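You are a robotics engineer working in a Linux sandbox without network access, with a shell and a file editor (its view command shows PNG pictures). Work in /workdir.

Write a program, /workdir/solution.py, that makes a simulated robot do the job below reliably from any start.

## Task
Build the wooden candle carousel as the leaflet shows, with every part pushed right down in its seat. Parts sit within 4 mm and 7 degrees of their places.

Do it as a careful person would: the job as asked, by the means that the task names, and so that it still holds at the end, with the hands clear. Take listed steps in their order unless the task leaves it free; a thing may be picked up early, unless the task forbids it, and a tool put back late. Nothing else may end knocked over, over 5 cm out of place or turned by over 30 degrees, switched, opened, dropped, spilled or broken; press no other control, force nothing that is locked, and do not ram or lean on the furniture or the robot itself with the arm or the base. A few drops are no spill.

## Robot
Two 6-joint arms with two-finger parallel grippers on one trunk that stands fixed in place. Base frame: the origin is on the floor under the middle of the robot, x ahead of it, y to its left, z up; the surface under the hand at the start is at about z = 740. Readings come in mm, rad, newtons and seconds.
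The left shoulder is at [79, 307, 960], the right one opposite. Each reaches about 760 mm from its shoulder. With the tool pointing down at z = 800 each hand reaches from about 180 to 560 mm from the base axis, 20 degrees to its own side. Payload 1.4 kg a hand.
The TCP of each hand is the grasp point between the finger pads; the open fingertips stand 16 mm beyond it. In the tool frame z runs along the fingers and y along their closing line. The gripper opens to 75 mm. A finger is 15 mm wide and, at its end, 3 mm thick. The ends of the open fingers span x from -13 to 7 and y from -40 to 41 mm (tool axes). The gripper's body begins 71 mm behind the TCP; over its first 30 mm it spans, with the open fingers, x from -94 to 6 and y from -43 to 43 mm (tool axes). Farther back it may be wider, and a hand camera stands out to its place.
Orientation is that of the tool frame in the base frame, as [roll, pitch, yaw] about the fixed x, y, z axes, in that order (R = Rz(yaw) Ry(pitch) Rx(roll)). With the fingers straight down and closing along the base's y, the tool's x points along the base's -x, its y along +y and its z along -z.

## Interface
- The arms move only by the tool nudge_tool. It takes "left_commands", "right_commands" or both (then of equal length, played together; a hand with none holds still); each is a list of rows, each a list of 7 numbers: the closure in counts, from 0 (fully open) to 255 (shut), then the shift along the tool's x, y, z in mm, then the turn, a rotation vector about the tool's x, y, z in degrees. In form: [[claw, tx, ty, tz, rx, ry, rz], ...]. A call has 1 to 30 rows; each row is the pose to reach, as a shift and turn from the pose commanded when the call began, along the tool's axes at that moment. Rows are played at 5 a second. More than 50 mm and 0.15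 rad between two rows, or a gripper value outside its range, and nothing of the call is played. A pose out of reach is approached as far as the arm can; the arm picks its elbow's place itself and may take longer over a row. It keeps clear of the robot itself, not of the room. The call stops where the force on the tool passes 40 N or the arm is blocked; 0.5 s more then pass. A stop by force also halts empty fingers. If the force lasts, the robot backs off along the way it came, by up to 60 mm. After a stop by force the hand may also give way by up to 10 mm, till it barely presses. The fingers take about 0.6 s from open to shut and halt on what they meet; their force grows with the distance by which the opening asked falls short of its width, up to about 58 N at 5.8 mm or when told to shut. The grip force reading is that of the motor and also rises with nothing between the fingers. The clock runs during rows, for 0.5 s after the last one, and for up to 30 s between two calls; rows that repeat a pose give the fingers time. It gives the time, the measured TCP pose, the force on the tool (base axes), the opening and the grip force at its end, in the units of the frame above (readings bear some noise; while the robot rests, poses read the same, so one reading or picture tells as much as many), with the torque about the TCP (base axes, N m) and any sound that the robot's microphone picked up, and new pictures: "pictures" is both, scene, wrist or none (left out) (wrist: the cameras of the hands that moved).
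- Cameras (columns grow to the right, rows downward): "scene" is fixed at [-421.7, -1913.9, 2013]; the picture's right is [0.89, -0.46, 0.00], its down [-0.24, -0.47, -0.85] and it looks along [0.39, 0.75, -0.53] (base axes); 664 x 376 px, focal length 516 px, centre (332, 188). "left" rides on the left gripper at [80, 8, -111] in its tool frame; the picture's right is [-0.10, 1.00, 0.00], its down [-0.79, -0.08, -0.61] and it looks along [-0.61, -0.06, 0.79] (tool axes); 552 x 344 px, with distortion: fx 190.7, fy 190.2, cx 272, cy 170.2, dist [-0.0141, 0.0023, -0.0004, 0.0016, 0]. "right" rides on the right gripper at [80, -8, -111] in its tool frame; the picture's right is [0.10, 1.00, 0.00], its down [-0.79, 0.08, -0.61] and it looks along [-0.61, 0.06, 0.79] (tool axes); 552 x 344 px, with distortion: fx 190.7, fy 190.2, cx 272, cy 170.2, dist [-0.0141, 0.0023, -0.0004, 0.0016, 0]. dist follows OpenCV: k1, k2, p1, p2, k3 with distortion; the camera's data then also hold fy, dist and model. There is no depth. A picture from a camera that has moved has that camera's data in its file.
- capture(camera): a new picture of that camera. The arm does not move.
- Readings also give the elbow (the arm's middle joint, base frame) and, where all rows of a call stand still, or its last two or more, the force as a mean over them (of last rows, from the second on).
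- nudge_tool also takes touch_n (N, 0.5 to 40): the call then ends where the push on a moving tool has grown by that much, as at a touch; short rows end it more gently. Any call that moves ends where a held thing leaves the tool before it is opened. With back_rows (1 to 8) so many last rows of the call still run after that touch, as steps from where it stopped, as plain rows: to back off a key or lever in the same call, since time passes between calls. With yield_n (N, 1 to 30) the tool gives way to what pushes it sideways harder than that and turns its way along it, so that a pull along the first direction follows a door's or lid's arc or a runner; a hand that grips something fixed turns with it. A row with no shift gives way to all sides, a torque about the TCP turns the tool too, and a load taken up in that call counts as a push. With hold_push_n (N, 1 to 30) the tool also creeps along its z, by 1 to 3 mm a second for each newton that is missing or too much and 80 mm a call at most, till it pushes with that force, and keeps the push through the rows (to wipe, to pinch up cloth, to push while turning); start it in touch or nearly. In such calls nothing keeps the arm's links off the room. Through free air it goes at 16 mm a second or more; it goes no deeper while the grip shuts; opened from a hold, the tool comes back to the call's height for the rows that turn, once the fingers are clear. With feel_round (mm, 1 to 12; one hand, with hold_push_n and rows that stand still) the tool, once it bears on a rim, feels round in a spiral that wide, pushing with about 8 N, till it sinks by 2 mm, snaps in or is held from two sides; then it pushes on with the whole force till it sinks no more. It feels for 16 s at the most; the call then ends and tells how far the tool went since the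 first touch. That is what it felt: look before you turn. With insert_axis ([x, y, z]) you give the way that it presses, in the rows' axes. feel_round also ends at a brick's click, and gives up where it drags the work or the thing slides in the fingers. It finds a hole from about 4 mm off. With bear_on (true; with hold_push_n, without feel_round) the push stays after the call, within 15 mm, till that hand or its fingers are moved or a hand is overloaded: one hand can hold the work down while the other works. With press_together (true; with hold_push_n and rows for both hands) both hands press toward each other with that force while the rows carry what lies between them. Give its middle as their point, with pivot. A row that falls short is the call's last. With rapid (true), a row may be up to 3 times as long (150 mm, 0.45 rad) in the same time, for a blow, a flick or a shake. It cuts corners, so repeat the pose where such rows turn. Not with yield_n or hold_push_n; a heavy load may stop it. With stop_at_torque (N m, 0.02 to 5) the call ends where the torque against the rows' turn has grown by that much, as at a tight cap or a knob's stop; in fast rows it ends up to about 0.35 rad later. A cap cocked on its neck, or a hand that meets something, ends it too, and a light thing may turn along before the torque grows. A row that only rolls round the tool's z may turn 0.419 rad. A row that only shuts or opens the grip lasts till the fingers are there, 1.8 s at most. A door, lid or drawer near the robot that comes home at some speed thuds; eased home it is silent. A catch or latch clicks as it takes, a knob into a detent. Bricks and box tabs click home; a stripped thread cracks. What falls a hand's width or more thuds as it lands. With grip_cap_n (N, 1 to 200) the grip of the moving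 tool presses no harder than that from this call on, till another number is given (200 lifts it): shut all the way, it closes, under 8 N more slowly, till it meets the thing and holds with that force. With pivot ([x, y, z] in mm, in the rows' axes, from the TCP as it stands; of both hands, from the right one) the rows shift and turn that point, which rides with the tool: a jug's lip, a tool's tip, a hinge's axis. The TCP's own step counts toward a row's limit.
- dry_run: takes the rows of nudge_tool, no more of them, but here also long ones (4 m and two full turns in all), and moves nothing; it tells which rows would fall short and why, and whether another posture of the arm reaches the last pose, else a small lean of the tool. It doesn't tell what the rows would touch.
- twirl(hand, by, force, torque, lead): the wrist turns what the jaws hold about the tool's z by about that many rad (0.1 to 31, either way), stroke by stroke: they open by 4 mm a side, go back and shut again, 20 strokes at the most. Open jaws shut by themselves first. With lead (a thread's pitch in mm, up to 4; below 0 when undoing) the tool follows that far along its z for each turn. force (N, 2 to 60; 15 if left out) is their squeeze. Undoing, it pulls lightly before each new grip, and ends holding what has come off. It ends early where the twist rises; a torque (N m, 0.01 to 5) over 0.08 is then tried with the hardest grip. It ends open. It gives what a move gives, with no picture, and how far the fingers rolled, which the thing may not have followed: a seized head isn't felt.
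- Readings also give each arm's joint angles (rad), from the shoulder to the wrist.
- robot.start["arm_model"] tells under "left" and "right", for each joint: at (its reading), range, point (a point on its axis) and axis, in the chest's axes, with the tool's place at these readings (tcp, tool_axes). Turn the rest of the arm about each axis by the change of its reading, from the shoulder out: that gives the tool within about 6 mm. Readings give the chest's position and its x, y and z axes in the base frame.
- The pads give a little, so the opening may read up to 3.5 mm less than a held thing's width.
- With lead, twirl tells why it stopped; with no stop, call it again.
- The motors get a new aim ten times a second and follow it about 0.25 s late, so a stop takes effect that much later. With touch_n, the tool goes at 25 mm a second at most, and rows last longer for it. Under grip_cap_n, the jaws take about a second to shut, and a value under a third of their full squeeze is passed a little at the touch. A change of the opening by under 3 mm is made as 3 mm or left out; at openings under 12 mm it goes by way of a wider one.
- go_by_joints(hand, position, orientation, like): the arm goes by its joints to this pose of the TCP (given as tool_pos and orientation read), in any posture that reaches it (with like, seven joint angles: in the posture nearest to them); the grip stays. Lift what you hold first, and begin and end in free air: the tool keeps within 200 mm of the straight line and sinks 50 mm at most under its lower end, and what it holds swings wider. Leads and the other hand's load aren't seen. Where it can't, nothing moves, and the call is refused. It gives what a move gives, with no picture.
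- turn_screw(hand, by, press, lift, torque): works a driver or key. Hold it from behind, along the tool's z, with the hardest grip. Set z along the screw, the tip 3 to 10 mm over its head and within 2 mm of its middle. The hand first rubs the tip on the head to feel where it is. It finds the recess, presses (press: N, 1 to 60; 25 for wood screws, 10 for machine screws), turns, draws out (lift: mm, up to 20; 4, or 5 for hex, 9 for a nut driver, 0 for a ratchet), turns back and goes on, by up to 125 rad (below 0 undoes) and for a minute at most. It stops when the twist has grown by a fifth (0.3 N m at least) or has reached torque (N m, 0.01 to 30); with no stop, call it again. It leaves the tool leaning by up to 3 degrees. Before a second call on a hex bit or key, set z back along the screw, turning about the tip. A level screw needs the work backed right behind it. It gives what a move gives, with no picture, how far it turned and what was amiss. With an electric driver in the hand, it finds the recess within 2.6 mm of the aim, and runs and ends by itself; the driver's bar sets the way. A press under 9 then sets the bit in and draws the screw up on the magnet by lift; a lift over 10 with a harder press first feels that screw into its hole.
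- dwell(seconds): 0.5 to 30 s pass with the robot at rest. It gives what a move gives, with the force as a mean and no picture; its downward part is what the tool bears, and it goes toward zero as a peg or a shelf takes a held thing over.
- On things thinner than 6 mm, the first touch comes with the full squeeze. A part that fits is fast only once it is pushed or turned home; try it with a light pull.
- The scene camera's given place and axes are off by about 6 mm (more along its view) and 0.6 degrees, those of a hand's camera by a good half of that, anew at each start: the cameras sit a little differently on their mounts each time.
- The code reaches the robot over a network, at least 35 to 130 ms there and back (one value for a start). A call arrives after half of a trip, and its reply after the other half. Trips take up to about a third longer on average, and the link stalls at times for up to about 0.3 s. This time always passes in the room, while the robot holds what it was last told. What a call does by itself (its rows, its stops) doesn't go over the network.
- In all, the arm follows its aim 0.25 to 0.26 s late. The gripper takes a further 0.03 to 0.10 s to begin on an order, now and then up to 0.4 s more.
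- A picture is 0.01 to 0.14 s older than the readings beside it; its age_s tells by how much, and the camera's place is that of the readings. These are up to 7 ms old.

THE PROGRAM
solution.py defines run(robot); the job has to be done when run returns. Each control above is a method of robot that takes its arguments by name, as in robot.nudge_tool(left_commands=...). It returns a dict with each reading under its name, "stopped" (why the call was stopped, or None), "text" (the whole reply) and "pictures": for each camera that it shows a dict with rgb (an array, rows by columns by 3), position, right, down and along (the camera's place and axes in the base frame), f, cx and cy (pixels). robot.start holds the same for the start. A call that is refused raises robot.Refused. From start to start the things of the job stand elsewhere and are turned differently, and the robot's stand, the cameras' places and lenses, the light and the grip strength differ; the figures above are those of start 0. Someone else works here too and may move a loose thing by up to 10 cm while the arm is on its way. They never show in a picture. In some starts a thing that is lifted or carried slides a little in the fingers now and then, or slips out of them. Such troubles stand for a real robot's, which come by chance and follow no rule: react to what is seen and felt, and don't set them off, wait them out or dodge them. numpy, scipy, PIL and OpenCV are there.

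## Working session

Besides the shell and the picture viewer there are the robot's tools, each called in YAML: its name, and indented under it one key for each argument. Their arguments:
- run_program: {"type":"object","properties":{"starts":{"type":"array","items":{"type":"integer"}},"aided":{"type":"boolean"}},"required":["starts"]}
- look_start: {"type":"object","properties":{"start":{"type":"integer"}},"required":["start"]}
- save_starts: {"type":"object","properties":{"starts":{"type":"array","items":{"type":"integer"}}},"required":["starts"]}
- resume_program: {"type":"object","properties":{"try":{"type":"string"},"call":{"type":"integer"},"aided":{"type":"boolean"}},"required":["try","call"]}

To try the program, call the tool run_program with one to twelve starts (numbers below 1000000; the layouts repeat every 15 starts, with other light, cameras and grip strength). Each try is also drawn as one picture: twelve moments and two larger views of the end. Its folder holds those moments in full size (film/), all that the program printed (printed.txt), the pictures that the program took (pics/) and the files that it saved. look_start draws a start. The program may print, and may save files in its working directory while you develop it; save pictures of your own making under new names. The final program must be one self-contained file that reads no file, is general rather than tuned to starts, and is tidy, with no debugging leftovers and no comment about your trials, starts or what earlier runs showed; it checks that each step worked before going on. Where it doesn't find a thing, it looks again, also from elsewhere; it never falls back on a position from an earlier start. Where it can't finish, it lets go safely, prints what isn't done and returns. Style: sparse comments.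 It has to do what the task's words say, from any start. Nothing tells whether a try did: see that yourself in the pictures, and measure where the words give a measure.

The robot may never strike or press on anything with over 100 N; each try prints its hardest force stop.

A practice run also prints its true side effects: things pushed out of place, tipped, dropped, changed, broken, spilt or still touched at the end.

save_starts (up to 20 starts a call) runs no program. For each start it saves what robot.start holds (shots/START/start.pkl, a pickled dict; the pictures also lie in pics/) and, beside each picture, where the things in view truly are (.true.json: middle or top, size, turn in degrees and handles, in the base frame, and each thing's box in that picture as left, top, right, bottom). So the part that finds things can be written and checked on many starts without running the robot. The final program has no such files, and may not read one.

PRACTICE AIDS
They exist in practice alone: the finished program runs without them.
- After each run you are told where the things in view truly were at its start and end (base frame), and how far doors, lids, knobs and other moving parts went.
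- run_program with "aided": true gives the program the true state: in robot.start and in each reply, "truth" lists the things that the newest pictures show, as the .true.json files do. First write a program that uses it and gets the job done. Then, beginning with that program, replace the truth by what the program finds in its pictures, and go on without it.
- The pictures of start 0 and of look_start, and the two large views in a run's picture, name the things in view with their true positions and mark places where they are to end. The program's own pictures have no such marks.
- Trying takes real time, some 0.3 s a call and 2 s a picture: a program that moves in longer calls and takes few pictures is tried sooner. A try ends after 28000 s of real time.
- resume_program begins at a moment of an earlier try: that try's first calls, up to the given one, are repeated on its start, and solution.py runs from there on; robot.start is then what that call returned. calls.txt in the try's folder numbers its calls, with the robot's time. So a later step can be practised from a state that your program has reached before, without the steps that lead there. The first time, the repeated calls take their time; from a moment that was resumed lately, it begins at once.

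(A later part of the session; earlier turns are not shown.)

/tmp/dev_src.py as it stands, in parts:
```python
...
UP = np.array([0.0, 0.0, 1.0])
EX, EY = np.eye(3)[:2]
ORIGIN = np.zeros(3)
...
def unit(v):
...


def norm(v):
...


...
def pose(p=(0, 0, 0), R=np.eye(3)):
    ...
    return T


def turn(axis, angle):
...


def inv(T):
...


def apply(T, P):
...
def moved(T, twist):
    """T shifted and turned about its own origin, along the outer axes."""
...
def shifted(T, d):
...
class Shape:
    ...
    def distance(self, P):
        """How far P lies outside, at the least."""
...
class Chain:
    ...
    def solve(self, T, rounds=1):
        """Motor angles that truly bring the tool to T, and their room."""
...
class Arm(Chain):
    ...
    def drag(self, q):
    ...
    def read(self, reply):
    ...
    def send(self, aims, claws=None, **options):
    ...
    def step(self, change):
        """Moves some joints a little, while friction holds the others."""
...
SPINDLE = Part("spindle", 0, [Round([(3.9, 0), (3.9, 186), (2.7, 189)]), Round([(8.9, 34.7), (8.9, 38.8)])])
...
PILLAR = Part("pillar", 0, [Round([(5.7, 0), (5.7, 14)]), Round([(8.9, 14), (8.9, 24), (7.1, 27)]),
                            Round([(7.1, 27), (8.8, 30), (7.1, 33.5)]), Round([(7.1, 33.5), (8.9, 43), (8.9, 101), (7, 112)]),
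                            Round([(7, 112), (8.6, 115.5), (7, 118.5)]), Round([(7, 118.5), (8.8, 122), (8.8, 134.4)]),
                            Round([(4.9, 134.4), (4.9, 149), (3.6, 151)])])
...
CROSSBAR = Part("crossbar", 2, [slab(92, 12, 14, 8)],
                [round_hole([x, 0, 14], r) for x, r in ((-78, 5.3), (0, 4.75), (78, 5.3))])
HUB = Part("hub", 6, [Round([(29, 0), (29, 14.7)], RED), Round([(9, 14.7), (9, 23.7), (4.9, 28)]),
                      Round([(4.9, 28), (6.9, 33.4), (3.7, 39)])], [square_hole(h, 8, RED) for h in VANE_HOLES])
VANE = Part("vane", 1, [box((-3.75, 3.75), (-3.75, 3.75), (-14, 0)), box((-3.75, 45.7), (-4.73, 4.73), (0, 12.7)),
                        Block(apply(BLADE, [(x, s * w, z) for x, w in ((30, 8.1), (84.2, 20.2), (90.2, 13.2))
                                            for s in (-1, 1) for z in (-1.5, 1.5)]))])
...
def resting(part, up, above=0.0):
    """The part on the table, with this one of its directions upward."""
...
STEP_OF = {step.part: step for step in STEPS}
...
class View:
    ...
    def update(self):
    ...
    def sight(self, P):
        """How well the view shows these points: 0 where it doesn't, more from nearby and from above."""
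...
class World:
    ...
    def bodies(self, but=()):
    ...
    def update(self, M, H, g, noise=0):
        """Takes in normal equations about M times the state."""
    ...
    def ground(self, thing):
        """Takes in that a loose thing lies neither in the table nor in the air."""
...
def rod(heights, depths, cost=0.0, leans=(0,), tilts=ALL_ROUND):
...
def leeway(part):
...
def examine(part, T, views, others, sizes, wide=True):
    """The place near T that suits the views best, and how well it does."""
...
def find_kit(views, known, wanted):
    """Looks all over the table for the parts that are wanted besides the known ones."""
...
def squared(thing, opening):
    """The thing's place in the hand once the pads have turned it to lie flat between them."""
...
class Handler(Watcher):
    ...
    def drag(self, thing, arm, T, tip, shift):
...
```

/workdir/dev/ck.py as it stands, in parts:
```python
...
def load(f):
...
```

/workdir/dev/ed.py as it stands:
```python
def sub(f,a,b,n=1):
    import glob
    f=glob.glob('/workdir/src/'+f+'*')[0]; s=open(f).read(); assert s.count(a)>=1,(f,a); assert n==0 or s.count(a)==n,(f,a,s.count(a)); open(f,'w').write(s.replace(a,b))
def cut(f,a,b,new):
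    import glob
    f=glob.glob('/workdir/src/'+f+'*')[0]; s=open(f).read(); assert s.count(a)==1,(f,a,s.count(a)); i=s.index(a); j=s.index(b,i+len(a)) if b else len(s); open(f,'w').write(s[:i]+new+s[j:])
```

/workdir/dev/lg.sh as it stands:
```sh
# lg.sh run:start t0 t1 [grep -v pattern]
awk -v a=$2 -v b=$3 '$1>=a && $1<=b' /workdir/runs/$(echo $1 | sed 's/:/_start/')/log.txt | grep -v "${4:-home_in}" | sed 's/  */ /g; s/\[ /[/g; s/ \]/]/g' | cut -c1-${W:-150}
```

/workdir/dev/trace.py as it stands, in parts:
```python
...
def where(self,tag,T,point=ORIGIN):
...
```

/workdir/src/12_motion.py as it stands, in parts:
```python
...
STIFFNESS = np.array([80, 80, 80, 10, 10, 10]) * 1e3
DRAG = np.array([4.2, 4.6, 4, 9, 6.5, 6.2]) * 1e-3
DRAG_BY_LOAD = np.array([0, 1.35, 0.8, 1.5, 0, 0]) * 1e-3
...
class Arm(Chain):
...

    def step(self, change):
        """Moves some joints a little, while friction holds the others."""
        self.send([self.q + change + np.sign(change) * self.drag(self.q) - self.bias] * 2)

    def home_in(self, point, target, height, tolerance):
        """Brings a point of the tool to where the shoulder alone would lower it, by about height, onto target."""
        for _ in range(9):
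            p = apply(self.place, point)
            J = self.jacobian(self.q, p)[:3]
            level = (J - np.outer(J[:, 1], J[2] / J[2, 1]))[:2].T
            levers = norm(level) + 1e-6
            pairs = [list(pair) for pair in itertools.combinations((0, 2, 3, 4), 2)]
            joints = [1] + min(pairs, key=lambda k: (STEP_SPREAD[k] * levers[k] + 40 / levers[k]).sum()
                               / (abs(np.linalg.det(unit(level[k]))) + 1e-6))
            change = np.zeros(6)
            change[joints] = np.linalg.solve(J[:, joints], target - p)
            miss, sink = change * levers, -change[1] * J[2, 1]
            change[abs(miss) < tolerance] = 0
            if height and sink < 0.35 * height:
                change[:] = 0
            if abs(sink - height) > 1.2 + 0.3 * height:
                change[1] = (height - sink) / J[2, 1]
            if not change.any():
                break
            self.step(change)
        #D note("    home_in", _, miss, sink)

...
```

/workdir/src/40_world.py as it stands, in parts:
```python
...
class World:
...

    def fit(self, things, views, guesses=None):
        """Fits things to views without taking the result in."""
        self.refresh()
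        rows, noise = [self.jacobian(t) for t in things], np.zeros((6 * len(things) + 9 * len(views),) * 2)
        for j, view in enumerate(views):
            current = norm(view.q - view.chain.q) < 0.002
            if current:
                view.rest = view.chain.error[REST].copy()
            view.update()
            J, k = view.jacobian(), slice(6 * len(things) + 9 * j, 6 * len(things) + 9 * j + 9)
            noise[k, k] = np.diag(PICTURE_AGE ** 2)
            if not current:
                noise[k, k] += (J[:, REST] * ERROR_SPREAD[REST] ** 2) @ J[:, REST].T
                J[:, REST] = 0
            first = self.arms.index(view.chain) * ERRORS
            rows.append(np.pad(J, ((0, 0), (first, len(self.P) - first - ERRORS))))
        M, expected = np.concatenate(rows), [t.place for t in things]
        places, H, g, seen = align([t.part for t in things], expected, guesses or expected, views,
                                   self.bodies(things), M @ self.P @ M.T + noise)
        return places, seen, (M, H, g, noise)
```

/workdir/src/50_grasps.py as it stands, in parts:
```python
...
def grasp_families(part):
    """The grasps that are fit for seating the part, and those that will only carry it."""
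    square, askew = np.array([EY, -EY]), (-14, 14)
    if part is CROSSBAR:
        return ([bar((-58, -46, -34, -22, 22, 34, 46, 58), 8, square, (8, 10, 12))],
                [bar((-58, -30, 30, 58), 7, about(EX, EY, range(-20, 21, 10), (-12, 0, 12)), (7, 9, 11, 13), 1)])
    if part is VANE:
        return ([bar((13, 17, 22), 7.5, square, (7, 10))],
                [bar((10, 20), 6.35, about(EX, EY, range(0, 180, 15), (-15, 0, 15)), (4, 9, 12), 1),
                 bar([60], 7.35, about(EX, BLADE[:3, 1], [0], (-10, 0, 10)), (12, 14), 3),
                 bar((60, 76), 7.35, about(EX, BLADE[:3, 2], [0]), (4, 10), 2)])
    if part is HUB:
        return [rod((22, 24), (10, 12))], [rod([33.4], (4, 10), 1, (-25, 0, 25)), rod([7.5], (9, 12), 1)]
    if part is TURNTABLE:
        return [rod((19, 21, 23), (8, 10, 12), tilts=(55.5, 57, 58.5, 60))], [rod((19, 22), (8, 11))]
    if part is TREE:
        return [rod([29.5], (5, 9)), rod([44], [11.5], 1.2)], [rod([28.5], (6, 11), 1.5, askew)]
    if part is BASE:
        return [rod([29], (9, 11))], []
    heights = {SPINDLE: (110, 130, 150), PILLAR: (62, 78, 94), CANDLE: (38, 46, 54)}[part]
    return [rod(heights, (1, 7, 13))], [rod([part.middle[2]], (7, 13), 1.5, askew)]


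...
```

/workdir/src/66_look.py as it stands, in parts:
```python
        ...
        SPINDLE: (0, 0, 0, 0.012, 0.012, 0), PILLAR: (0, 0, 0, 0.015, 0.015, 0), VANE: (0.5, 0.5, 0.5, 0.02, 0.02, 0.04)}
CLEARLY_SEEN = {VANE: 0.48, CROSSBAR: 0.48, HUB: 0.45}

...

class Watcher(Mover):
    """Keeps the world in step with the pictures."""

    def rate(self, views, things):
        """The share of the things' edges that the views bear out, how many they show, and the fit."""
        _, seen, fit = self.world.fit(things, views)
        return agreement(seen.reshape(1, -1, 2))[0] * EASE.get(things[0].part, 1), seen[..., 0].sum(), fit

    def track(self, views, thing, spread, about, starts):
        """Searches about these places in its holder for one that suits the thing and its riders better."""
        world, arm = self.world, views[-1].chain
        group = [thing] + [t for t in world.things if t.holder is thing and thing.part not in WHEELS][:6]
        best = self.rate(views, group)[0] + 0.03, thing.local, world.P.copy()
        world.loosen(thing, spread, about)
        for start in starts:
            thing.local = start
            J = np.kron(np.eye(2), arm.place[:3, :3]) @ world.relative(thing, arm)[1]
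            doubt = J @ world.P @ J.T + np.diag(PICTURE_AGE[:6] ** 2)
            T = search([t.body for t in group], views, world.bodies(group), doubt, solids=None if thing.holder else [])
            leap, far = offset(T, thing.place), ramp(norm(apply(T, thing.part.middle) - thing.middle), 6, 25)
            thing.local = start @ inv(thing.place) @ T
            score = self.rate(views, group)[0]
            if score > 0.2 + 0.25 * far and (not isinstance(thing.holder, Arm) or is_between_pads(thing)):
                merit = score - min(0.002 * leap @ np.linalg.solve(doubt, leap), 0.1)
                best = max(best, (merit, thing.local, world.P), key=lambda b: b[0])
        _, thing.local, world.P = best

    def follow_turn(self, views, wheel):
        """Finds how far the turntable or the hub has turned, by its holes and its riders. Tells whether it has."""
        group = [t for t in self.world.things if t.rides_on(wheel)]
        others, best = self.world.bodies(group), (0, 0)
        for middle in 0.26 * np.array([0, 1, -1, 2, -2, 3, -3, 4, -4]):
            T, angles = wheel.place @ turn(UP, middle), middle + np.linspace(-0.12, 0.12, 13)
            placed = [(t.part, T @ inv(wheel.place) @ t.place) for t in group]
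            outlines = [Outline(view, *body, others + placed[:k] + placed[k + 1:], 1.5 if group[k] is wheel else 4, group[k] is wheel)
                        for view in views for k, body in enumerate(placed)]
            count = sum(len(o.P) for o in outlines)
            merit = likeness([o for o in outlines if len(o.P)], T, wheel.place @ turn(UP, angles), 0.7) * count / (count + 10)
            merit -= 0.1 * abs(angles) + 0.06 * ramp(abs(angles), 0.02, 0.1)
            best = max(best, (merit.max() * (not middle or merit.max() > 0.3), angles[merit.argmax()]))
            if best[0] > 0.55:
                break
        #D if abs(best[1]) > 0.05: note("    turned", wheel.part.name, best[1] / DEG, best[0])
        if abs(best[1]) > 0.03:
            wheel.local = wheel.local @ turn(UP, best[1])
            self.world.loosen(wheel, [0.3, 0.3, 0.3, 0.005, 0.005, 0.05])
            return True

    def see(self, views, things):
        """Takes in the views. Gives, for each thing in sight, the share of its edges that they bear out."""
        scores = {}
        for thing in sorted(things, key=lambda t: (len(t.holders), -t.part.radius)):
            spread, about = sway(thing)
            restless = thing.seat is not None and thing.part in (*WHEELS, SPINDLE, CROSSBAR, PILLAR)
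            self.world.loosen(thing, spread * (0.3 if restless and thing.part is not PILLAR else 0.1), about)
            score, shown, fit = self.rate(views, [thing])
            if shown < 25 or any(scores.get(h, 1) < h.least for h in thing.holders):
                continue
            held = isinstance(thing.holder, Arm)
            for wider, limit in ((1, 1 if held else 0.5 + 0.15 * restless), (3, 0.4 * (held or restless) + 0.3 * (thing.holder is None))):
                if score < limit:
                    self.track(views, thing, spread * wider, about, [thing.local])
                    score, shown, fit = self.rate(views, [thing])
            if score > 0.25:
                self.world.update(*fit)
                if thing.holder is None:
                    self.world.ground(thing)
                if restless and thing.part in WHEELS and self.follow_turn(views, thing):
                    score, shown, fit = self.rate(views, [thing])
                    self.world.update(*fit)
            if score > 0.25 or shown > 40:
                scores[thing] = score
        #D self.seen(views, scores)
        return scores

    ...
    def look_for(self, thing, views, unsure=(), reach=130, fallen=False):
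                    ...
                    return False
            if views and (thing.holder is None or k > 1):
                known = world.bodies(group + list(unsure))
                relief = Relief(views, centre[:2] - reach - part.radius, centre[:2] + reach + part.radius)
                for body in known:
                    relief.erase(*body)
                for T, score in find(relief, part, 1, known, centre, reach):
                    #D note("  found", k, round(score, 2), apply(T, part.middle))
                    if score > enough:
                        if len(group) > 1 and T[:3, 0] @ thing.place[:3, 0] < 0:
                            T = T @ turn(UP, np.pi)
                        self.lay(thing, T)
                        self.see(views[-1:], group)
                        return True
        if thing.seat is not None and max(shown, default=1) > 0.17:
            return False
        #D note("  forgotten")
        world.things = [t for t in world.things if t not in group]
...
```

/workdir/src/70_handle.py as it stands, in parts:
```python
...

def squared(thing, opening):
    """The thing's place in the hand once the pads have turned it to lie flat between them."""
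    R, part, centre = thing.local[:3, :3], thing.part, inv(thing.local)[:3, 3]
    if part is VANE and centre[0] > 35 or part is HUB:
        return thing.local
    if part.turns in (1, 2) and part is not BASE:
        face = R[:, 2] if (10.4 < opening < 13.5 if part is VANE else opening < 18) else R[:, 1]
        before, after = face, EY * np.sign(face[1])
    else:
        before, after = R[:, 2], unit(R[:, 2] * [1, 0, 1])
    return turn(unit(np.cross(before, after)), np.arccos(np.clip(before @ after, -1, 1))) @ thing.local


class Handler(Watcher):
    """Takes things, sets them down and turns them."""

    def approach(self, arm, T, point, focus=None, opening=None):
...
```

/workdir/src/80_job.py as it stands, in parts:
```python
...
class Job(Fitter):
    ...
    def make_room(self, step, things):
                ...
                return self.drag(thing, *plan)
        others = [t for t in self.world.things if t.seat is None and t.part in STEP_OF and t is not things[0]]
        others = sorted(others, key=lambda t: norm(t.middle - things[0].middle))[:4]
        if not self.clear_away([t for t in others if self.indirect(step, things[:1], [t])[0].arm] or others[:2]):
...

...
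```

```bash
cd /workdir; export OMP_NUM_THREADS=1 OPENBLAS_NUM_THREADS=1; cp -r src /tmp/src_036; cat > /tmp/e1.py <<'EOF'
exec(open('/workdir/dev/ed.py').read())
sub('66_','''            thing.local = start @ inv(thing.place) @ T
''','''            own_share = moved(start, world.P[thing.columns] @ J.T @ np.linalg.solve(doubt, leap))
            thing.local = start @ inv(thing.place) @ T if thing.seat is None else own_share
''')
sub('40_','''    def fit(self, things''','''    def confine(self, thing, most):
        """Takes in that a seated rod leans in its holder by no more than this."""
        lean, M = np.cross(UP, thing.local[:3, 2]), np.zeros((1, len(self.P)))
        if norm(lean) > most:
            M[0, thing.columns] = np.r_[ORIGIN, unit(lean)]
            self.update(M, np.eye(1) / 0.002 ** 2, np.array([most - norm(lean)]) / 0.002 ** 2)

    def fit(self, things''')
sub('66_','''                    self.world.ground(thing)
''','''                    self.world.ground(thing)
                if restless and thing.part in MOST_LEAN:
                    self.world.confine(thing, MOST_LEAN[thing.part])
''')
sub('66_','''CLEARLY_SEEN = ''','''MOST_LEAN = {SPINDLE: 0.021, PILLAR: 0.03}
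CLEARLY_SEEN = ''')
sub('66_','''            best = max(best, (merit.max() * (not middle or merit.max() > 0.3), angles[merit.argmax()]))
''','''            if merit.max() > max(best[0], 0.3 if middle else 0.15):
                best = merit.max(), angles[merit.argmax()]
''')
sub('66_','''                    if score > enough:
''','''                    if score > 0.38 and thing.holder is None and is_alike(part, T, thing.place):
                        return False
                    if score > enough:
''')
sub('66_','''class Watcher(Mover):''','''def is_alike(part, A, B):
    """Whether the part fills much the same room at both places."""
    return part.distance(apply(inv(A) @ B, part.corners)).max() < 3.5


class Watcher(Mover):''')
cut('70_','def squared(','class Handler','''def squared(thing, opening):
    """The thing's place in the hand once the pads have turned it to lie flat between them."""
    R, part, centre = thing.local[:3, :3], thing.part, apply(inv(thing.local), UP * 10)
    if part is VANE and centre[0] > 35 or part is HUB:
        return thing.local
    if part in (VANE, CROSSBAR):
        face = R[:, 2] if (10.4 < opening < 13.5 if part is VANE else opening < 18) else R[:, 1]
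        before, after, spine = face, EY * np.sign(face[1]), centre * EX + UP * (6.35 if part is VANE else 7)
    else:
        before, after, spine = R[:, 2], unit(R[:, 2] * [1, 0, 1]), centre * UP
    pivot, angle = apply(thing.local, spine), np.arccos(np.clip(before @ after, -1, 1))
    return pose(pivot * [1, 0, 1]) @ turn(unit(np.cross(before, after)), angle) @ pose(-pivot) @ thing.local


''')
sub('50_','[rod([29.5], (5, 9)), rod([44], [11.5], 1.2)]','[rod([29.5], (5, 9))]')
sub('80_','''        others = [t for t in self.world.things if t.seat is None and t.part in STEP_OF and t is not things[0]]
''','''        others = [t for t in self.world.things if t.seat is None and t.part in STEP_OF and 0 < norm(t.middle - things[0].middle) < 170]
''')
cut('12_','    def step(self, change):','    def home_in','''    def step(self, change):
        """Moves some joints a little, while friction holds the others, and learns from how far they got."""
        start, sense = self.q, np.sign(change)
        self.send([start + change + sense * self.drag(start) - self.bias] * 2)
        stuck = abs(self.q - start) < 0.2 * abs(change)
        miss = np.where(stuck, -sense * np.clip(abs(change), 0.002, 0.005), 0.6 * abs(sense) * (self.q - start - change))
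        self.bias = np.clip(self.bias + np.clip(miss, -0.005, 0.005), -0.016, 0.016)

''')
sub('12_','DRAG = np.array([4.2, 4.6, 4, 9, 6.5, 6.2]) * 1e-3','DRAG = np.array([4.2, 4.6, 4, 8.2, 7.5, 6.2]) * 1e-3')
EOF
python3 /tmp/e1.py; W=150 sh dev/lg.sh 036:3 700 1500 'home_in\|see#\|homed\|  seen\|## ck\|lookout\|sunk\|pressed\|eased' | tail -70
```

```text
 724.7 direct right c2.6 w14 at [1. -1. 54.] tilt 53->53 from [400. 266. 743.] to [526. -50. 760.]
 724.7 grasp candle right c2.6 w14 at [1. -1. 54.] tilt 53->53 from [400. 266. 743.] to [526. -50. 760.]
 748.3 at grasp [0.2 -0.5 -0.1 0.1 -0.1 -0.2]
 750.7 width 12.8 of 13.7
 752.2 in hand [0.5 -0.3 0.3 -0.1 -1.7 -0.4] 12.8
 752.2 seat candle [525.5 -49.7 759.8] 1.7
 776.4 touch [0.1 1. 0.2] [-1.2 0.2 -0.4] Fz 2.0 w 12.8
 777.9 slid [-1.8 0.5 -0.6] [-0.4 0.2 -0.3] Fz 3.4 w 12.8
 781.3 entered? [1.4 0.1 -11.2] [-0.3 0.1 -0.1] Fz 0.2 w 12.8
 788.2 direct left c0.6 w14 at [-1. -1. 46.] tilt 52->52 from [453. 54. 742.] to [409. -49. 760.]
 788.2 grasp candle left c0.6 w14 at [-1. -1. 46.] tilt 52->52 from [453. 54. 742.] to [409. -49. 760.]
 812.7 at grasp [0.2 -0.3 0.3 -0. 0.2 -0.1]
 815.1 width 12.8 of 13.7
 816.6 in hand [-0. 0.2 0.3 -2.3 1. -0.1] 12.8
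 816.6 seat candle [408.4 -148.1 759.6] 0.0
 848.5 touch [0.5 -1.7 -0.5] [-0.5 -0.6 -0.2] Fz 3.8 w 12.8
 850.0 slid [-0.7 -2. -6.9] [0.4 0.8 0.1] Fz 3.4 w 12.8
 853.4 entered? [-0.5 -0.3 -10.7] [0.7 0.3 -0.2] Fz 0.1 w 12.8
 861.2 direct left c0.6 w14 at [-0. -1. 46.] tilt 45->45 from [460. 264. 743.] to [409. -49. 760.]
 861.2 grasp candle left c0.6 w14 at [-0. -1. 46.] tilt 45->45 from [460. 264. 743.] to [409. -49. 760.]
 879.6 at grasp [-0.5 -0.1 -0.7 0.1 -0. -0.1]
 881.9 width 12.8 of 13.7
 883.5 in hand [-0.1 -0.2 -1.1 -0.8 0.2 0.1] 12.8
 883.5 seat candle [408.6 -48.6 760.5] 0.0
 914.3 touch [-0.2 -1.7 -0.] [-0.3 1.2 -0.5] Fz 3.9 w 12.8
 915.9 slid [-0.6 -1.2 -2.] [0.1 0.3 -0.2] Fz -1.6 w 12.8
 919.2 entered? [-0.8 -1.3 -11.] [-0.5 1.4 -0.2] Fz 0.2 w 12.8
 926.4 grasp vane right c3.4 w9 at [22. 0. 16.] tilt 29->51 from [625. -449. 754.] to [337. -186. 754.]
 950.3 at grasp [-0.3 -0.2 0.1 0. -0. -0.1]
 952.4 width 9.2 of 9.5
 954.0 in hand [-0.1 0.2 -0.6 -0.1 -0.5 0.1] 9.2
 954.0 set down vane [337.1 -186.3 754.5] -3.6
 966.7 direct right c2.7 w24 at [26. 0. 19.] tilt 22->23 from [562. -394. 739.] to [465. -97. 880.]
 966.7 grasp crossbar right c2.7 w24 at [26. 0. 19.] tilt 22->23 from [562. -394. 739.] to [465. -97. 880.]
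 980.8 at grasp [0.4 -0.4 -0.4 -0. 0.3 0.]
 983.1 width 22.9 of 24.0
 984.7 in hand [0.9 0.2 -0.4 0.3 0.1 0.2] 22.9
 984.7 seat crossbar [465.1 -97.2 880.4] 0.3
 992.4 resync right [-0. -0.9 1.5 -0. 0.2 0.1] [18.6 36.8 50.8 83.3 65.7 -71.9]
1020.2 entered? [0.5 -5.8 4.3] [0.3 -0.2 0.1] Fz 1.1 w 22.9
1045.0 entered? [0.8 -2.4 3.4] [0.4 -0. -0.2] Fz 0.5 w 22.9
1061.9 entered? [-0.2 -1.8 3.6] [0.2 -0. 0.1] Fz 0.3 w 22.9
1086.6 entered? [0.7 -3.3 3.8] [0.4 -0.5 -0.3] Fz 0.4 w 22.9
1111.5 entered? [-0.1 -1. 3.9] [-0.1 0.3 -0.3] Fz 0.5 w 22.9
1129.4 entered? [2.7 -3.2 4.] [0.8 -0.4 0.2] Fz 0.3 w 22.9
1141.9 entered? [-1.1 0.3 3.9] [0.5 0.4 -0.1] Fz 0.4 w 22.9
1160.0 entered? [1.8 -2.1 4.3] [0.5 -1.1 0.1] Fz 0.4 w 22.9
1161.8 TROUBLE Trouble("the hole wasn't found")
1163.4 seat crossbar [466.3 -97.4 879.7] 0.4
1170.8 resync right [0.2 0.9 -1.6 0.6 0.2 0.3] [18.6 39. 47.1 84.3 65.8 -71.2]
1196.8 entered? [0.6 -3.3 3.7] [0.7 0.7 -0.1] Fz 0.3 w 22.9
1219.4 entered? [-0. 1.9 -10.3] [-0.6 2. -0.2] Fz 0.1 w 22.9
1232.2 resync right [-0. -0.3 0.4 -1.7 0.2 -0.2] [17.6 33.7 73. 60.6 61.9 -72.]
1246.5 entered? [-0.1 -9.7 1.1] [0.5 -2.9 -0.4] Fz 0.3 w 22.9
1270.9 resync right [-0.1 0.1 0.5 -1.8 0.6 -0.1] [17.2 33.6 74. 59.8 61.7 -72.1]
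1285.2 entered? [-0.6 -9.2 0.9] [-0.1 -2.5 -0.9] Fz 0.4 w 22.9
1288.2 resync right [-0.1 -0.1 0.2 -1.5 0.6 0.1] [16.8 33.6 73.5 60.3 61.3 -72.8]
1300.4 resync right [0. 0.3 0. -1.5 0.6 -0.1] [17.1 33.6 74. 59.7 61.3 -72.2]
1314.9 entered? [-0.5 -8.7 0.8] [0.2 -2.1 -0.6] Fz 0.2 w 22.9
1341.1 entered? [-0.2 -8.8 1.] [-0.2 -1.8 -0.3] Fz 0.5 w 23.1
1367.5 entered? [-2.2 -8.4 0.8] [-0.3 -1.7 -0.5] Fz 0.3 w 23.1
1392.5 entered? [-0.9 -8.8 0.5] [-0.5 -1. -0.3] Fz 0.3 w 23.1
1417.6 entered? [-3.8 -9. 0.4] [-0.9 -1.1 -0.] Fz 0.2 w 23.1
1420.7 resync right [-0.2 -0.3 0.5 -1.5 0.9 -0.1] [16. 32.4 76.2 58.1 58.5 -72.9]
1444.4 entered? [-0.3 -9.2 0.6] [-0.2 -1.1 -0.5] Fz 0.3 w 23.1
1446.5 TROUBLE Trouble("the hole wasn't found")
1451.7 seat crossbar [464.7 -96.5 879.3] 0.4
1458.2 turned turntable -8.02 0.44
1481.1 entered? [1.5 -6.2 4.3] [0.2 -0. -0.3] Fz 0.5 w 23.1
1497.1 entered? [1. -7.3 4.6] [1.2 -0.3 0.] Fz 0.4 w 23.1
```

```bash
cd /workdir; W=150 sh dev/lg.sh 036:3 1600 2400 'home_in\|see#\|homed\|  seen\|## ck\|lookout\|sunk\|pressed\|eased\|resync' | tail -70; grep -n "## ck" runs/036_start3/log.txt | tail -22 | cut -c1-100
```

```text
1610.6 at grasp [-1.6 0.2 -2.6 0.5 0.3 -0.1]
1613.2 width 0.0 of 13.8
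1625.6 TROUBLE Trouble('the fingers missed')
1627.6 direct none
1627.6 fetch none
1627.6 drag hub left [785.5 187.3 761.9] [-128.1 35.7 0.] tilt 55.5
1663.1 look for hub [647. 224.4 761.3]
1663.1 found 0 0.62 [783.9 188. 760.3]
1663.1 direct none
1663.1 fetch none
1663.1 drag hub left [783.4 188.1 760.4] [-133. 42.6 0.] tilt 53.52
1675.6 look for hub [784.3 187. 760.5]
1675.6 found 0 0.48 [783.9 186.8 760.2]
1682.9 TROUBLE Trouble('a thing had to be looked for')
1684.6 direct none
1684.6 fetch none
1684.6 drag hub left [784.3 187.7 760.4] [-128.6 0.8 0.] tilt 56.26
1713.3 look for hub [643.1 191.6 760.3]
1747.6 forgotten
1989.6 END cpu 286
202: 563.7 ## ck 8 cpu 101 real 1198 rss 223 357
233: 640.9 ## ck 9 cpu 110 real 1322 rss 227 357
266: 724.7 ## ck 10 cpu 122 real 1458 rss 225 357
296: 788.2 ## ck 11 cpu 129 real 1554 rss 227 357
330: 861.2 ## ck 12 cpu 141 real 1683 rss 231 357
360: 926.4 ## ck 13 cpu 148 real 1801 rss 225 357
373: 966.7 ## ck 14 cpu 154 real 1858 rss 205 357
470:1161.8 ## ck 15 cpu 169 real 2303 rss 235 357
591:1446.5 ## ck 16 cpu 189 real 3080 rss 237 357
660:1545.5 ## ck 17 cpu 201 real 3294 rss 235 357
670:1565.1 ## ck 18 cpu 207 real 3320 rss 197 357
671:1566.8 ## ck 19 cpu 207 real 3323 rss 150 357
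682:1583.7 ## ck 20 cpu 211 real 3349 rss 189 357
683:1586.8 ## ck 21 cpu 212 real 3354 rss 150 357
696:1625.6 ## ck 22 cpu 216 real 3413 rss 227 357
697:1627.6 ## ck 23 cpu 216 real 3416 rss 149 357
708:1663.1 ## ck 24 cpu 222 real 3478 rss 199 357
718:1682.9 ## ck 25 cpu 227 real 3514 rss 197 357
719:1684.6 ## ck 26 cpu 227 real 3516 rss 150 357
732:1747.6 ## ck 27 cpu 249 real 3640 rss 245 357
733:1845.1 ## ck 28 cpu 269 real 3822 rss 238 357
734:1946.3 ## ck 29 cpu 285 real 4024 rss 238 357
```

```bash
cd /workdir; sed -n 655,735p runs/036_start3/log.txt | cut -c1-190; ls runs/036_start3 | grep -E "^s0(3[0-9][0-9]|[0-9]+)\.jpg" | tail -20 | tr '\n' ' '
```

```text
1539.9    pressed [-2.1 -3.  -1. ] [-0.8 -0.6  0. ] Fz 11.4 w 23.1
1541.1     see#172 v311,312 base 0.66 cros* 0.67 spin 0.75 pill 0.59 pill 0.44
1541.1    eased [-1.  -1.6  0.9] [0.2 0.2 0.2] Fz 0.6 w 23.1
1545.5     see#173 v313,314 base 0.63 spin 0.71 cros 0.72 pill 0.51 pill 0.50
1545.5   released [-0.7 -1.4 -0.1] [ 0.1 -0.5 -0.1] Fz -3.1 w 41.1
1545.5 ## ck 17 cpu 201 real 3294 rss 235 357
1545.5 direct none
1545.5 fetch left c6.2 w14 at [-6.  6. 39.] tilt 60->60 from [754. 193. 740.] to [619. 282. 740.]
1545.5 grasp hub left c6.2 w14 at [-6.  6. 39.] tilt 60->60 from [754. 193. 740.] to [619. 282. 740.]
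1558.7     see#174 v315 hub 0.54
1560.2     see#175 v316 hub 0.40
1560.2 look for hub [752.1 194.8 759.6]
1560.2   found 0 0.45 [750.9 195.  759.5]
1565.1     see#176 v317 hub 0.62
1565.1 TROUBLE Trouble('a thing had to be looked for')
1565.1 ## ck 18 cpu 207 real 3320 rss 197 357
1566.8 ## ck 19 cpu 207 real 3323 rss 150 357
1566.8 direct none
1566.8 fetch left c5.8 w14 at [-4.  7. 39.] tilt 60->60 from [754. 194. 740.] to [605. 212. 740.]
1566.8 grasp hub left c5.8 w14 at [-4.  7. 39.] tilt 60->60 from [754. 194. 740.] to [605. 212. 740.]
1573.2     see#177 v318 hub 0.55
1574.9     see#178 v319 hub 0.41
1578.7     home_in 2 [ 0.   0.   0.   0.1 -0.3  0. ] 0.38
1582.0     home_in 2 [ 0.   0.   0.  -0.1 -0.1  0. ] 0.64
1582.0   at grasp [ 0.2 -0.   0.5 -1.1  0.  -1. ]
1583.7 REPLY ['stopped in row 3 (left hand): the held thing left the tool; the commanded pose is now the measured one']
1583.7 TROUBLE Stopped('stopped in row 3 (left hand): the held thing left the tool; the commanded pose is now the measured one')
1583.7 ## ck 20 cpu 211 real 3349 rss 189 357
1586.8 ## ck 21 cpu 212 real 3354 rss 150 357
1586.8 direct none
1586.8 fetch left c6.0 w14 at [-4.  7. 39.] tilt 60->60 from [753. 194. 740.] to [312.  76. 740.]
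1586.8 grasp hub left c6.0 w14 at [-4.  7. 39.] tilt 60->60 from [753. 194. 740.] to [312.  76. 740.]
1593.2     see#179 v320 hub 0.54
1595.0     see#180 v321 hub 0.41
1598.5     home_in 2 [ 0.   0.   0.   0.3 -0.1  0. ] 0.35
1599.9   resync left [-0.1 -0.4  1.6 -0.9 -0.2  0.2] [ 5.9 75.6 49.1 -6.9 77.3 -3.8]
1610.6     home_in 8 [ 0.  -0.   0.   0.9  0.3  0. ] -0.62
1610.6   at grasp [-1.6  0.2 -2.6  0.5  0.3 -0.1]
1613.2   width 0.0 of 13.8
1625.6     see#181 v322,323 hub 0.54
1625.6 TROUBLE Trouble('the fingers missed')
1625.6 ## ck 22 cpu 216 real 3413 rss 227 357
1627.6 ## ck 23 cpu 216 real 3416 rss 149 357
1627.6 direct none
1627.6 fetch none
1627.6 drag hub left [785.5 187.3 761.9] [-128.1   35.7    0. ] tilt 55.5
1634.9     see#182 v324 hub 0.63
1636.4     see#183 v325 hub 0.56
1640.8     home_in 3 [ 0.   0.   0.  -0.6 -0.3  0. ] 3.88
1663.1     see#184 v326,327 hub 0.00
1663.1 look for hub [647.  224.4 761.3]
1663.1   found 0 0.62 [783.9 188.  760.3]
1663.1     see#185 v327 hub 0.57
1663.1 ## ck 24 cpu 222 real 3478 rss 199 357
1663.1 direct none
1663.1 fetch none
1663.1 drag hub left [783.4 188.1 760.4] [-133.    42.6    0. ] tilt 53.52
1673.9     see#186 v328 hub 0.62
1675.6     see#187 v329 hub 0.45
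1675.6 look for hub [784.3 187.  760.5]
1675.6   found 0 0.48 [783.9 186.8 760.2]
1682.9     see#188 v330 hub 0.60
1682.9 TROUBLE Trouble('a thing had to be looked for')
1682.9 ## ck 25 cpu 227 real 3514 rss 197 357
1684.6 ## ck 26 cpu 227 real 3516 rss 150 357
1684.6 direct none
1684.6 fetch none
1684.6 drag hub left [784.3 187.7 760.4] [-128.6    0.8    0. ] tilt 56.26
1690.7     see#189 v331 hub 0.64
1692.3     see#190 v332 hub 0.57
1696.7     home_in 3 [ 0.   0.   0.   0.8 -0.7  0. ] 3.99
1713.3     see#191 v333,334 hub 0.00
1713.3 look for hub [643.1 191.6 760.3]
1721.0     see#192 v335 hub 0.00
1730.3     see#193 v336 hub 0.00
1747.6     see#194 v337 hub 0.01
1747.6   forgotten
1747.6 ## ck 27 cpu 249 real 3640 rss 245 357
1845.1 ## ck 28 cpu 269 real 3822 rss 238 357
1946.3 ## ck 29 cpu 285 real 4024 rss 238 357
1972.5     see#195 v388 base 0.64 spin 0.70 cros 0.59 pill 0.41 turn 0.64 cand 0.70 cand 0.66 tree 0.73
s0177.jpg s0178.jpg s0179.jpg s0180.jpg s0181.jpg s0182.jpg s0183.jpg s0184.jpg s0185.jpg s0186.jpg s0187.jpg s0188.jpg s0189.jpg s0190.jpg s0191.jpg s0192.jpg s0193.jpg s0194.jpg s0195.jpg s0196.jpg 
```

```bash
cd /workdir; export OMP_NUM_THREADS=1 OPENBLAS_NUM_THREADS=1; python3 dev/mm.py 2 036:3:177 036:3:178 036:3:183 036:3:190 && python3 dev/tr.py 036:3 hub 315 316 317 318 319 320 321 323 324 325 331 332 | cat
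```

```text
v 315 left t 1558.7
   hub None [753.7 192.7 759.5] yaw 46 tilt 0 (array([ 8.3, -1.7, -0.5]), 136.0, 0)
v 316 left t 1560.2
   hub None [752.7 194.5 759.7] yaw 46 tilt 0 (array([ 9.3, -3.5, -0.7]), 136.0, 0)
v 317 left t 1565.1
   hub None [752.1 194.8 759.6] yaw 44 tilt 0 (array([ 9.9, -3.8, -0.6]), 136.0, 0)
v 318 left t 1573.2
   hub None [753.5 194.3 759.8] yaw 46 tilt 0 (array([ 8.5, -3.3, -0.8]), 136.0, 0)
v 319 left t 1574.9
   hub None [753.5 194.7 760. ] yaw 46 tilt 0 (array([ 8.5, -3.7, -1. ]), 136.0, 0)
v 320 left t 1593.2
   hub None [752.7 194.5 759.8] yaw 46 tilt 0 (array([16.3, -6.5, -0.8]), 131.0, 0)
v 321 left t 1595.0
   hub None [757.9 193.1 761.5] yaw 41 tilt 1 (array([11.1, -5.1, -2.5]), 131.0, 0)
v 323 left t 1625.6
   hub None [758.  193.1 760.6] yaw 42 tilt 1 (array([ 36. , -10.1,  -1.6]), 143.0, 0)
v 324 left t 1634.9
   hub None [785.5 187.3 761.9] yaw -67 tilt 0 (array([ 8.5, -4.3, -2.9]), 143.0, 0)
v 325 left t 1636.4
   hub None [785.4 187.1 761.7] yaw -67 tilt 0 (array([ 8.6, -4.1, -2.7]), 143.0, 0)
v 331 left t 1690.7
   hub None [784.3 187.7 760.4] yaw -7 tilt 0 (array([ 8.7, -3.7, -1.4]), 143.0, 0)
v 332 left t 1692.3
   hub None [783.7 187.8 760.3] yaw -7 tilt 0 (array([ 9.3, -3.8, -1.3]), 143.0, 0)
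```

View /workdir/v/a.png

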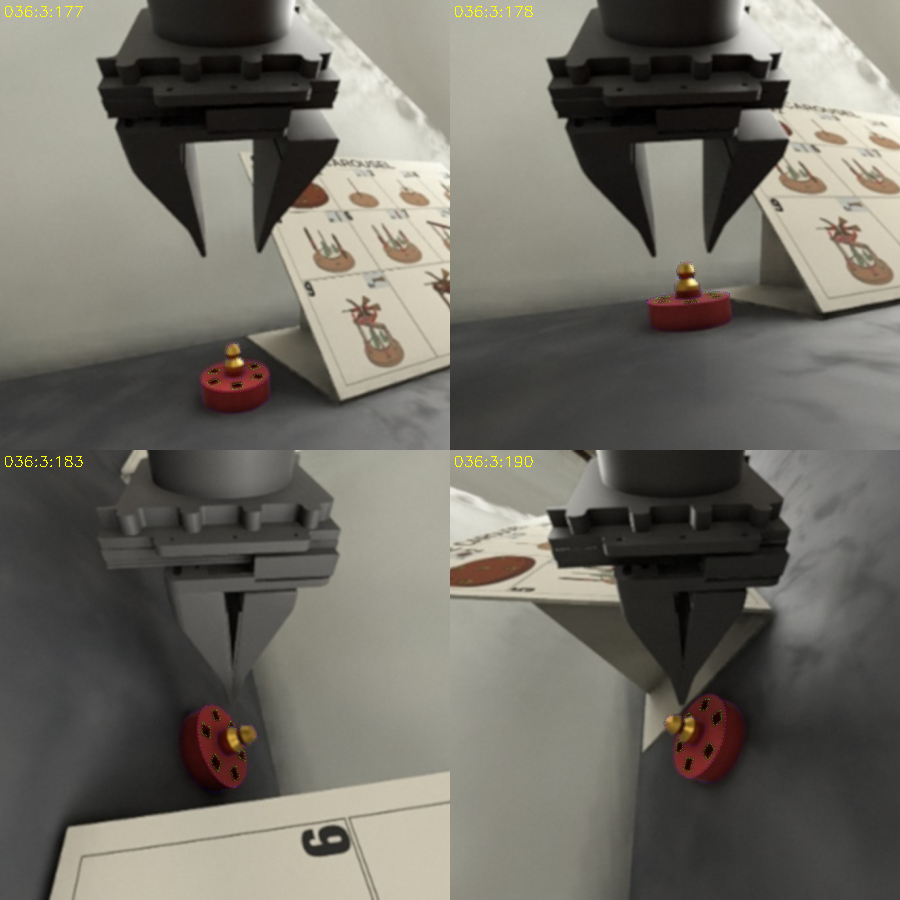

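```bash
cd /workdir; export OMP_NUM_THREADS=1 OPENBLAS_NUM_THREADS=1; cat dev/ck.py; cat src/60_survey.py; sed -n 60,142p src/20_view.py; ls runs/036_start3/v03[3-9]*.pkl | wc -l
```

```text
# load(ckfile) -> Job with restored state and no robot
import sys,os,pickle; sys.path.insert(0,'/workdir/dev'); from build import source
open('/tmp/dev_src.py','w').write(source(True)); exec(compile(source(True),'/tmp/dev_src.py','exec')); RESUME=None; LOGNAME='/dev/stdout'
exec(compile(open('/workdir/dev/trace.py').read(),'/workdir/dev/trace.py','exec'))
class Fake:
    class Refused(Exception): pass
def load(f):
    global JOB
    Fake.start=pickle.load(open(os.path.dirname(f)+'/start.pkl','rb')); JOB=Job(Fake()); D=pickle.load(open(f,'rb')); v=None
    if isinstance(D,tuple):
        D,side,pic=D[:3]
        if D['clutter'] is None: D['clutter']=pickle.load(open(os.path.dirname(f)+'/ck001.pkl','rb'))['clutter']; D['P']=D['P'].astype(float)
    restore(JOB,D)
    if os.path.basename(f)[0]=='v':
        a=JOB.arms[SIDES.index(side)]; pic['rgb']=cv2.imdecode(pic['rgb'],1); JOB.v=View(pic,a,a.q,a.play,a.opening); JOB.a=a
    return JOB
def topmap(job,s=1.0):
    w=job.world; im=np.zeros((int(620*s),int(1400*s),3),np.uint8)+40; px=lambda P:(np.c_[700-P[:,1],800-P[:,0]]*s).round().astype(np.int32)
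    for P in w.clutter[np.argsort(w.clutter[:,2])]: cv2.circle(im,tuple(px(P[None])[0]),1,tuple(map(int,cv2.applyColorMap(np.uint8([[min(P[2]-740,255)]]),cv2.COLORMAP_JET)[0,0])),-1)
    for t in w.things:
        for h in t.part.hulls: cv2.polylines(im,[cv2.convexHull(px(apply(t.place,h)))],True,(255,255,255) if t.seat is None else (0,255,0),1)
    return im
if __name__=='__main__' and len(sys.argv)>1 and sys.argv[0].endswith('ck.py'):
    ims=[topmap(load(f),.6) for f in sys.argv[1:]]; ims+=[ims[0]*0]*(len(ims)%2)
    cv2.imwrite('/workdir/v/a.png',np.vstack([np.hstack(ims[i:i+2]) for i in range(0,len(ims),2)]))

# ---------------------------------------------------------------- survey

# From the shoulder, outward positive: azimuth, radius, height, tilt, lean, roll.
SURVEY = [(48, 480, 1015, 32, 0, 95), (22, 530, 1010, 41, 12, 105), (-6, 520, 1030, 39, -12, 100), (-34, 540, 1015, 42, 5, 90),
          (-55, 380, 1020, 18, 0, 20), (-30, 290, 1015, 4, -14, -45), (-8, 400, 1070, 28, 10, 0), (12, 240, 1010, -2, 0, 25),
          (45, 320, 1030, 12, 16, -20), (30, 500, 1020, 36, -8, -90), (0, 540, 1010, 41, 10, -105), (-28, 500, 1040, 38, -10, -100),
          (-48, 520, 1015, 38, 0, -80)]


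def survey_poses(arm):
    poses = []
    for azimuth, radius, height, tilt, lean, roll in SURVEY:
        azimuth, lean, roll = np.array([azimuth, lean, roll]) * arm.sign * DEG
        spot = [*arm.points[0, :2] + radius * np.array([np.cos(azimuth), np.sin(azimuth)]), height]
        poses.append(pose(spot) @ aimed(azimuth, tilt * DEG) @ turn(EX, lean) @ turn(UP, roll))
    return np.array(poses)


def survey(arms):
    """Pictures of the table from well above all things, one arm at a time."""
    views = [arm.view() for arm in arms]
    for arm in arms:
        arm.move(arm.path([arm.q, parked(arm)], 40))
    for arm in arms:
        for q in arm.solve(survey_poses(arm))[0]:
            arm.move(arm.path([arm.q, q], 40))
            views.append(arm.view())
        arm.move(arm.path([arm.q, parked(arm)], 40))
    return views

    def rays(self, uv):
        flat = ((np.asarray(uv, float) - self.centre) / self.focal).reshape(-1, 1, 2)
        xy = cv2.undistortPoints(flat, np.eye(3), self.dist).reshape(-1, 2)
        return unit(np.c_[xy, np.ones(len(xy))]) @ self.camera[:3, :3].T

    def on_plane(self, uv, z):
        d = self.rays(uv)
        return self.eye + d * ((z - self.eye[2]) / np.minimum(d[:, 2], -0.02))[:, None]

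    def inside(self, uv, margin=2):
        size = np.array(self.rgb.shape[1::-1]) - 1
        return ((uv > margin) & (uv < size - margin)).all(-1)

    def slopes(self, P, normal):
        """How the picture of P moves along normal with P, and with the camera's shift, turn and lens."""
        uv = self.project(P)
        g = np.stack([((self.project(P + 0.01 * e) - uv) * normal).sum(-1) / 0.01 for e in np.eye(3)], -1)
        return g, np.c_[-g, np.cross(g, P - self.eye), ((uv - self.centre) * normal).sum(-1), normal]

    def hand_bodies(self):
        return hand_bodies(self.hand, self.opening)[:3] + self.other_hand

    def clear_of_hand(self):
        uv = np.stack(np.meshgrid(np.arange(0, self.rgb.shape[1], 4), np.arange(0, self.rgb.shape[0], 4)), -1)
        hidden = hides(self.hand_bodies(), self.eye, self.eye + 300 * self.rays(uv.reshape(-1, 2)), 3)
        mask = cv2.resize((~hidden).reshape(uv.shape[:2]).astype(np.uint8), self.rgb.shape[1::-1])
        return cv2.erode(mask, np.ones((11, 11)))

    def covered(self, bodies):
        mask = np.zeros(self.rgb.shape[:2], np.uint8)
        for shape, T in bodies:
            for corners in shape.hulls:
                P = apply(T, corners)
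                if ((P - self.eye) @ self.camera[:3, 2]).min() > 20:
                    cv2.fillConvexPoly(mask, cv2.convexHull(self.project(P).round().astype(np.int32)), 1)
        return mask

    def sight(self, P):
        """How well the view shows these points: 0 where it doesn't, more from nearby and from above."""
        uv, d = self.project(P), self.eye - P
        return self.inside(uv, 6) * sample(self.clear_of_hand, uv) * (0.3 + unit(d)[..., 2].clip(0)) * (300 / norm(d)) ** 2

    def colours(self):
        """How much each pixel looks like wood, red, green, white and bare table."""
        image = cv2.GaussianBlur(self.rgb.astype(np.float32), (0, 0), 0.7)
        uv = np.stack(np.meshgrid(np.arange(4, image.shape[1], 8), np.arange(4, image.shape[0], 8)), -1)
        ground, seen = self.on_plane(uv.reshape(-1, 2), TABLE), sample(image, uv)
        plain = (abs(ground[:, 0] - 430) < 330) & ~hides(self.hand_bodies(), self.eye, ground, 3)
        plain = plain.reshape(uv.shape[:2]) & (np.ptp(seen / self.chain.cast, axis=2) < 0.09 * (seen.mean(2) + 10))
        table = np.clip(np.median(seen[plain], 0), 30, 170) if plain.sum() > 20 else 90 * self.chain.cast
        level = shine = seen.mean(2) / table.mean()
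        for limit in (9, 1.35, 1.2, 1.15, 1.15):
            weight = (plain & (level < limit * shine)).astype(np.float32)
            shine = ((cv2.GaussianBlur(level * weight, (0, 0), 5) + 0.01) / (cv2.GaussianBlur(weight, (0, 0), 5) + 0.01))
        r, g, b = np.moveaxis((image + 6) / (table + 6), -1, 0)
        light = (r + g + b) / 3
        red = ramp((r - 2 * g + b) / light, 0.25, 0.6) * ramp((r - g) / light, 0.25, 0.5)
        green = ramp((g - np.maximum(r, b)) / light, 0.06, 0.2)
        bright = ramp(light / cv2.resize(np.clip(shine, 0.9, 1.9), light.shape[::-1]), 1.35, 1.7)
        bright = np.maximum(bright, ramp(image.min(2), 215, 245))
        warm = ramp((r - b) / light, 0.1, 0.26)
        wood = np.maximum(warm * (1 - red) * (1 - green) * ramp((g - b) / light, -0.02, 0.06), bright * 0.8)
        white = bright * (1 - ramp((r - b) / light, 0.2, 0.4))
        bare = (1 - ramp(np.maximum(abs(r - b), abs(g - (r + b) / 2)) / light, 0.08, 0.22)) * (1 - bright)
        return (np.dstack([wood, red, green, white, bare]) * 255).astype(np.uint8)

    @functools.lru_cache(20)
    def edge_map(self, blur):
        if not blur:
            return edges(self.rgb, 0.1)
        return cv2.GaussianBlur(self.edge_map(0), (0, 0), blur) * np.hypot(1, 0.7 * blur)


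def colour_cast(views):
    """The colour of the table in front of the robot, at a brightness of 1."""
    P = np.stack(np.meshgrid(np.arange(220, 660, 20), np.arange(-300, 320, 20), TABLE), -1).reshape(-1, 3)
    seen = np.concatenate([sample(view.rgb, view.project(P))[view.sight(P) > 0] for view in views]) + 1.0
    tints = seen / seen.mean(1, keepdims=True)
    off = norm(tints - np.median(tints, 0))
    return tints[off < np.median(off)].mean(0)
60
```

```bash
cd /workdir; export OMP_NUM_THREADS=1 OPENBLAS_NUM_THREADS=1; cat > /tmp/t1.py <<'EOF'
exec(open('/workdir/dev/ck.py').read())
import time
d='/workdir/runs/036_start3/'
for rng in (range(338,363),range(363,388)):
    views=[load(d+'v%04d.pkl'%n).v for n in rng]
    j=load(d+'ck027.pkl'); w=j.world
    T=resting(HUB,UP); T=shifted(T,[784,187,0])
    print([ (round(float(v.sight(T[:3,3][None])[0]),2)) for v in views])
    print(examine(HUB,T,views,w.bodies(),leeway(HUB)))
    t=time.time(); print([(p.name,T[:3,3].round(),round(s,2)) for p,T,s in find_kit(views,w.bodies(),{HUB:1})],time.time()-t)
EOF
python3 /tmp/t1.py | cat
```

```text
[0.0, 0.23, 0.44, 0.0, 0.15, 0.0, 0.23, 0.0, 0.14, 0.0, 0.48, 0.3, 0.0, 0.0, 0.0, 0.0, 0.27, 0.15, 0.12, 0.12, 0.09, 0.0, 0.0, 0.0, 0.0]
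(array([[  1. ,   0. ,  -0. , 772. ],
       [ -0. ,   1. ,   0. , 191.6],
       [  0. ,  -0. ,   1. , 740.4],
       [  0. ,   0. ,   0. ,   1. ]]), np.float64(0.1056527930858215))
[] 14.67016863822937
[0.2, 0.0, 0.22, 0.39, 0.0, 0.0, 0.24, 0.14, 0.0, 0.42, 0.24, 0.0, 0.0, 0.0, 0.0, 0.32, 0.15, 0.13, 0.13, 0.0, 0.0, 0.0, 0.0, 0.0, 0.2]
(array([[  1. ,  -0.1,   0. , 778.1],
       [  0.1,   1. ,  -0. , 189. ],
       [ -0. ,   0. ,   1. , 740. ],
       [  0. ,   0. ,   0. ,   1. ]]), np.float64(0.10229714551306358))
[('hub', array([392., 840., 775.]), np.float64(0.4))] 10.83532190322876
```

```bash
cd /workdir; export OMP_NUM_THREADS=1 OPENBLAS_NUM_THREADS=1; cat > /tmp/t1.py <<'EOF'
import pickle,numpy as np,cv2
d='/workdir/runs/036_start3/'
ims=[]
for n in (332,333,334,335,336,337,340,348):
    D=pickle.load(open(d+'v%04d.pkl'%n,'rb'))
    print(n,[ {k:v for k,v in t.items() if k in('middle','box','turn','top')} for t in (D[3] or []) if 'hub' in t['name']])
    ims.append(cv2.imdecode(D[2]['rgb'],1)[:,:,::-1])
cv2.imwrite('/workdir/v/a.png',np.vstack([np.hstack(ims[i:i+2]) for i in range(0,8,2)]))
EOF
python3 /tmp/t1.py | cat
```

```text
332 [{}]
333 [{}]
334 [{}]
335 [{}]
336 [{}]
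337 [{}]
340 [{}]
348 [{}]
```

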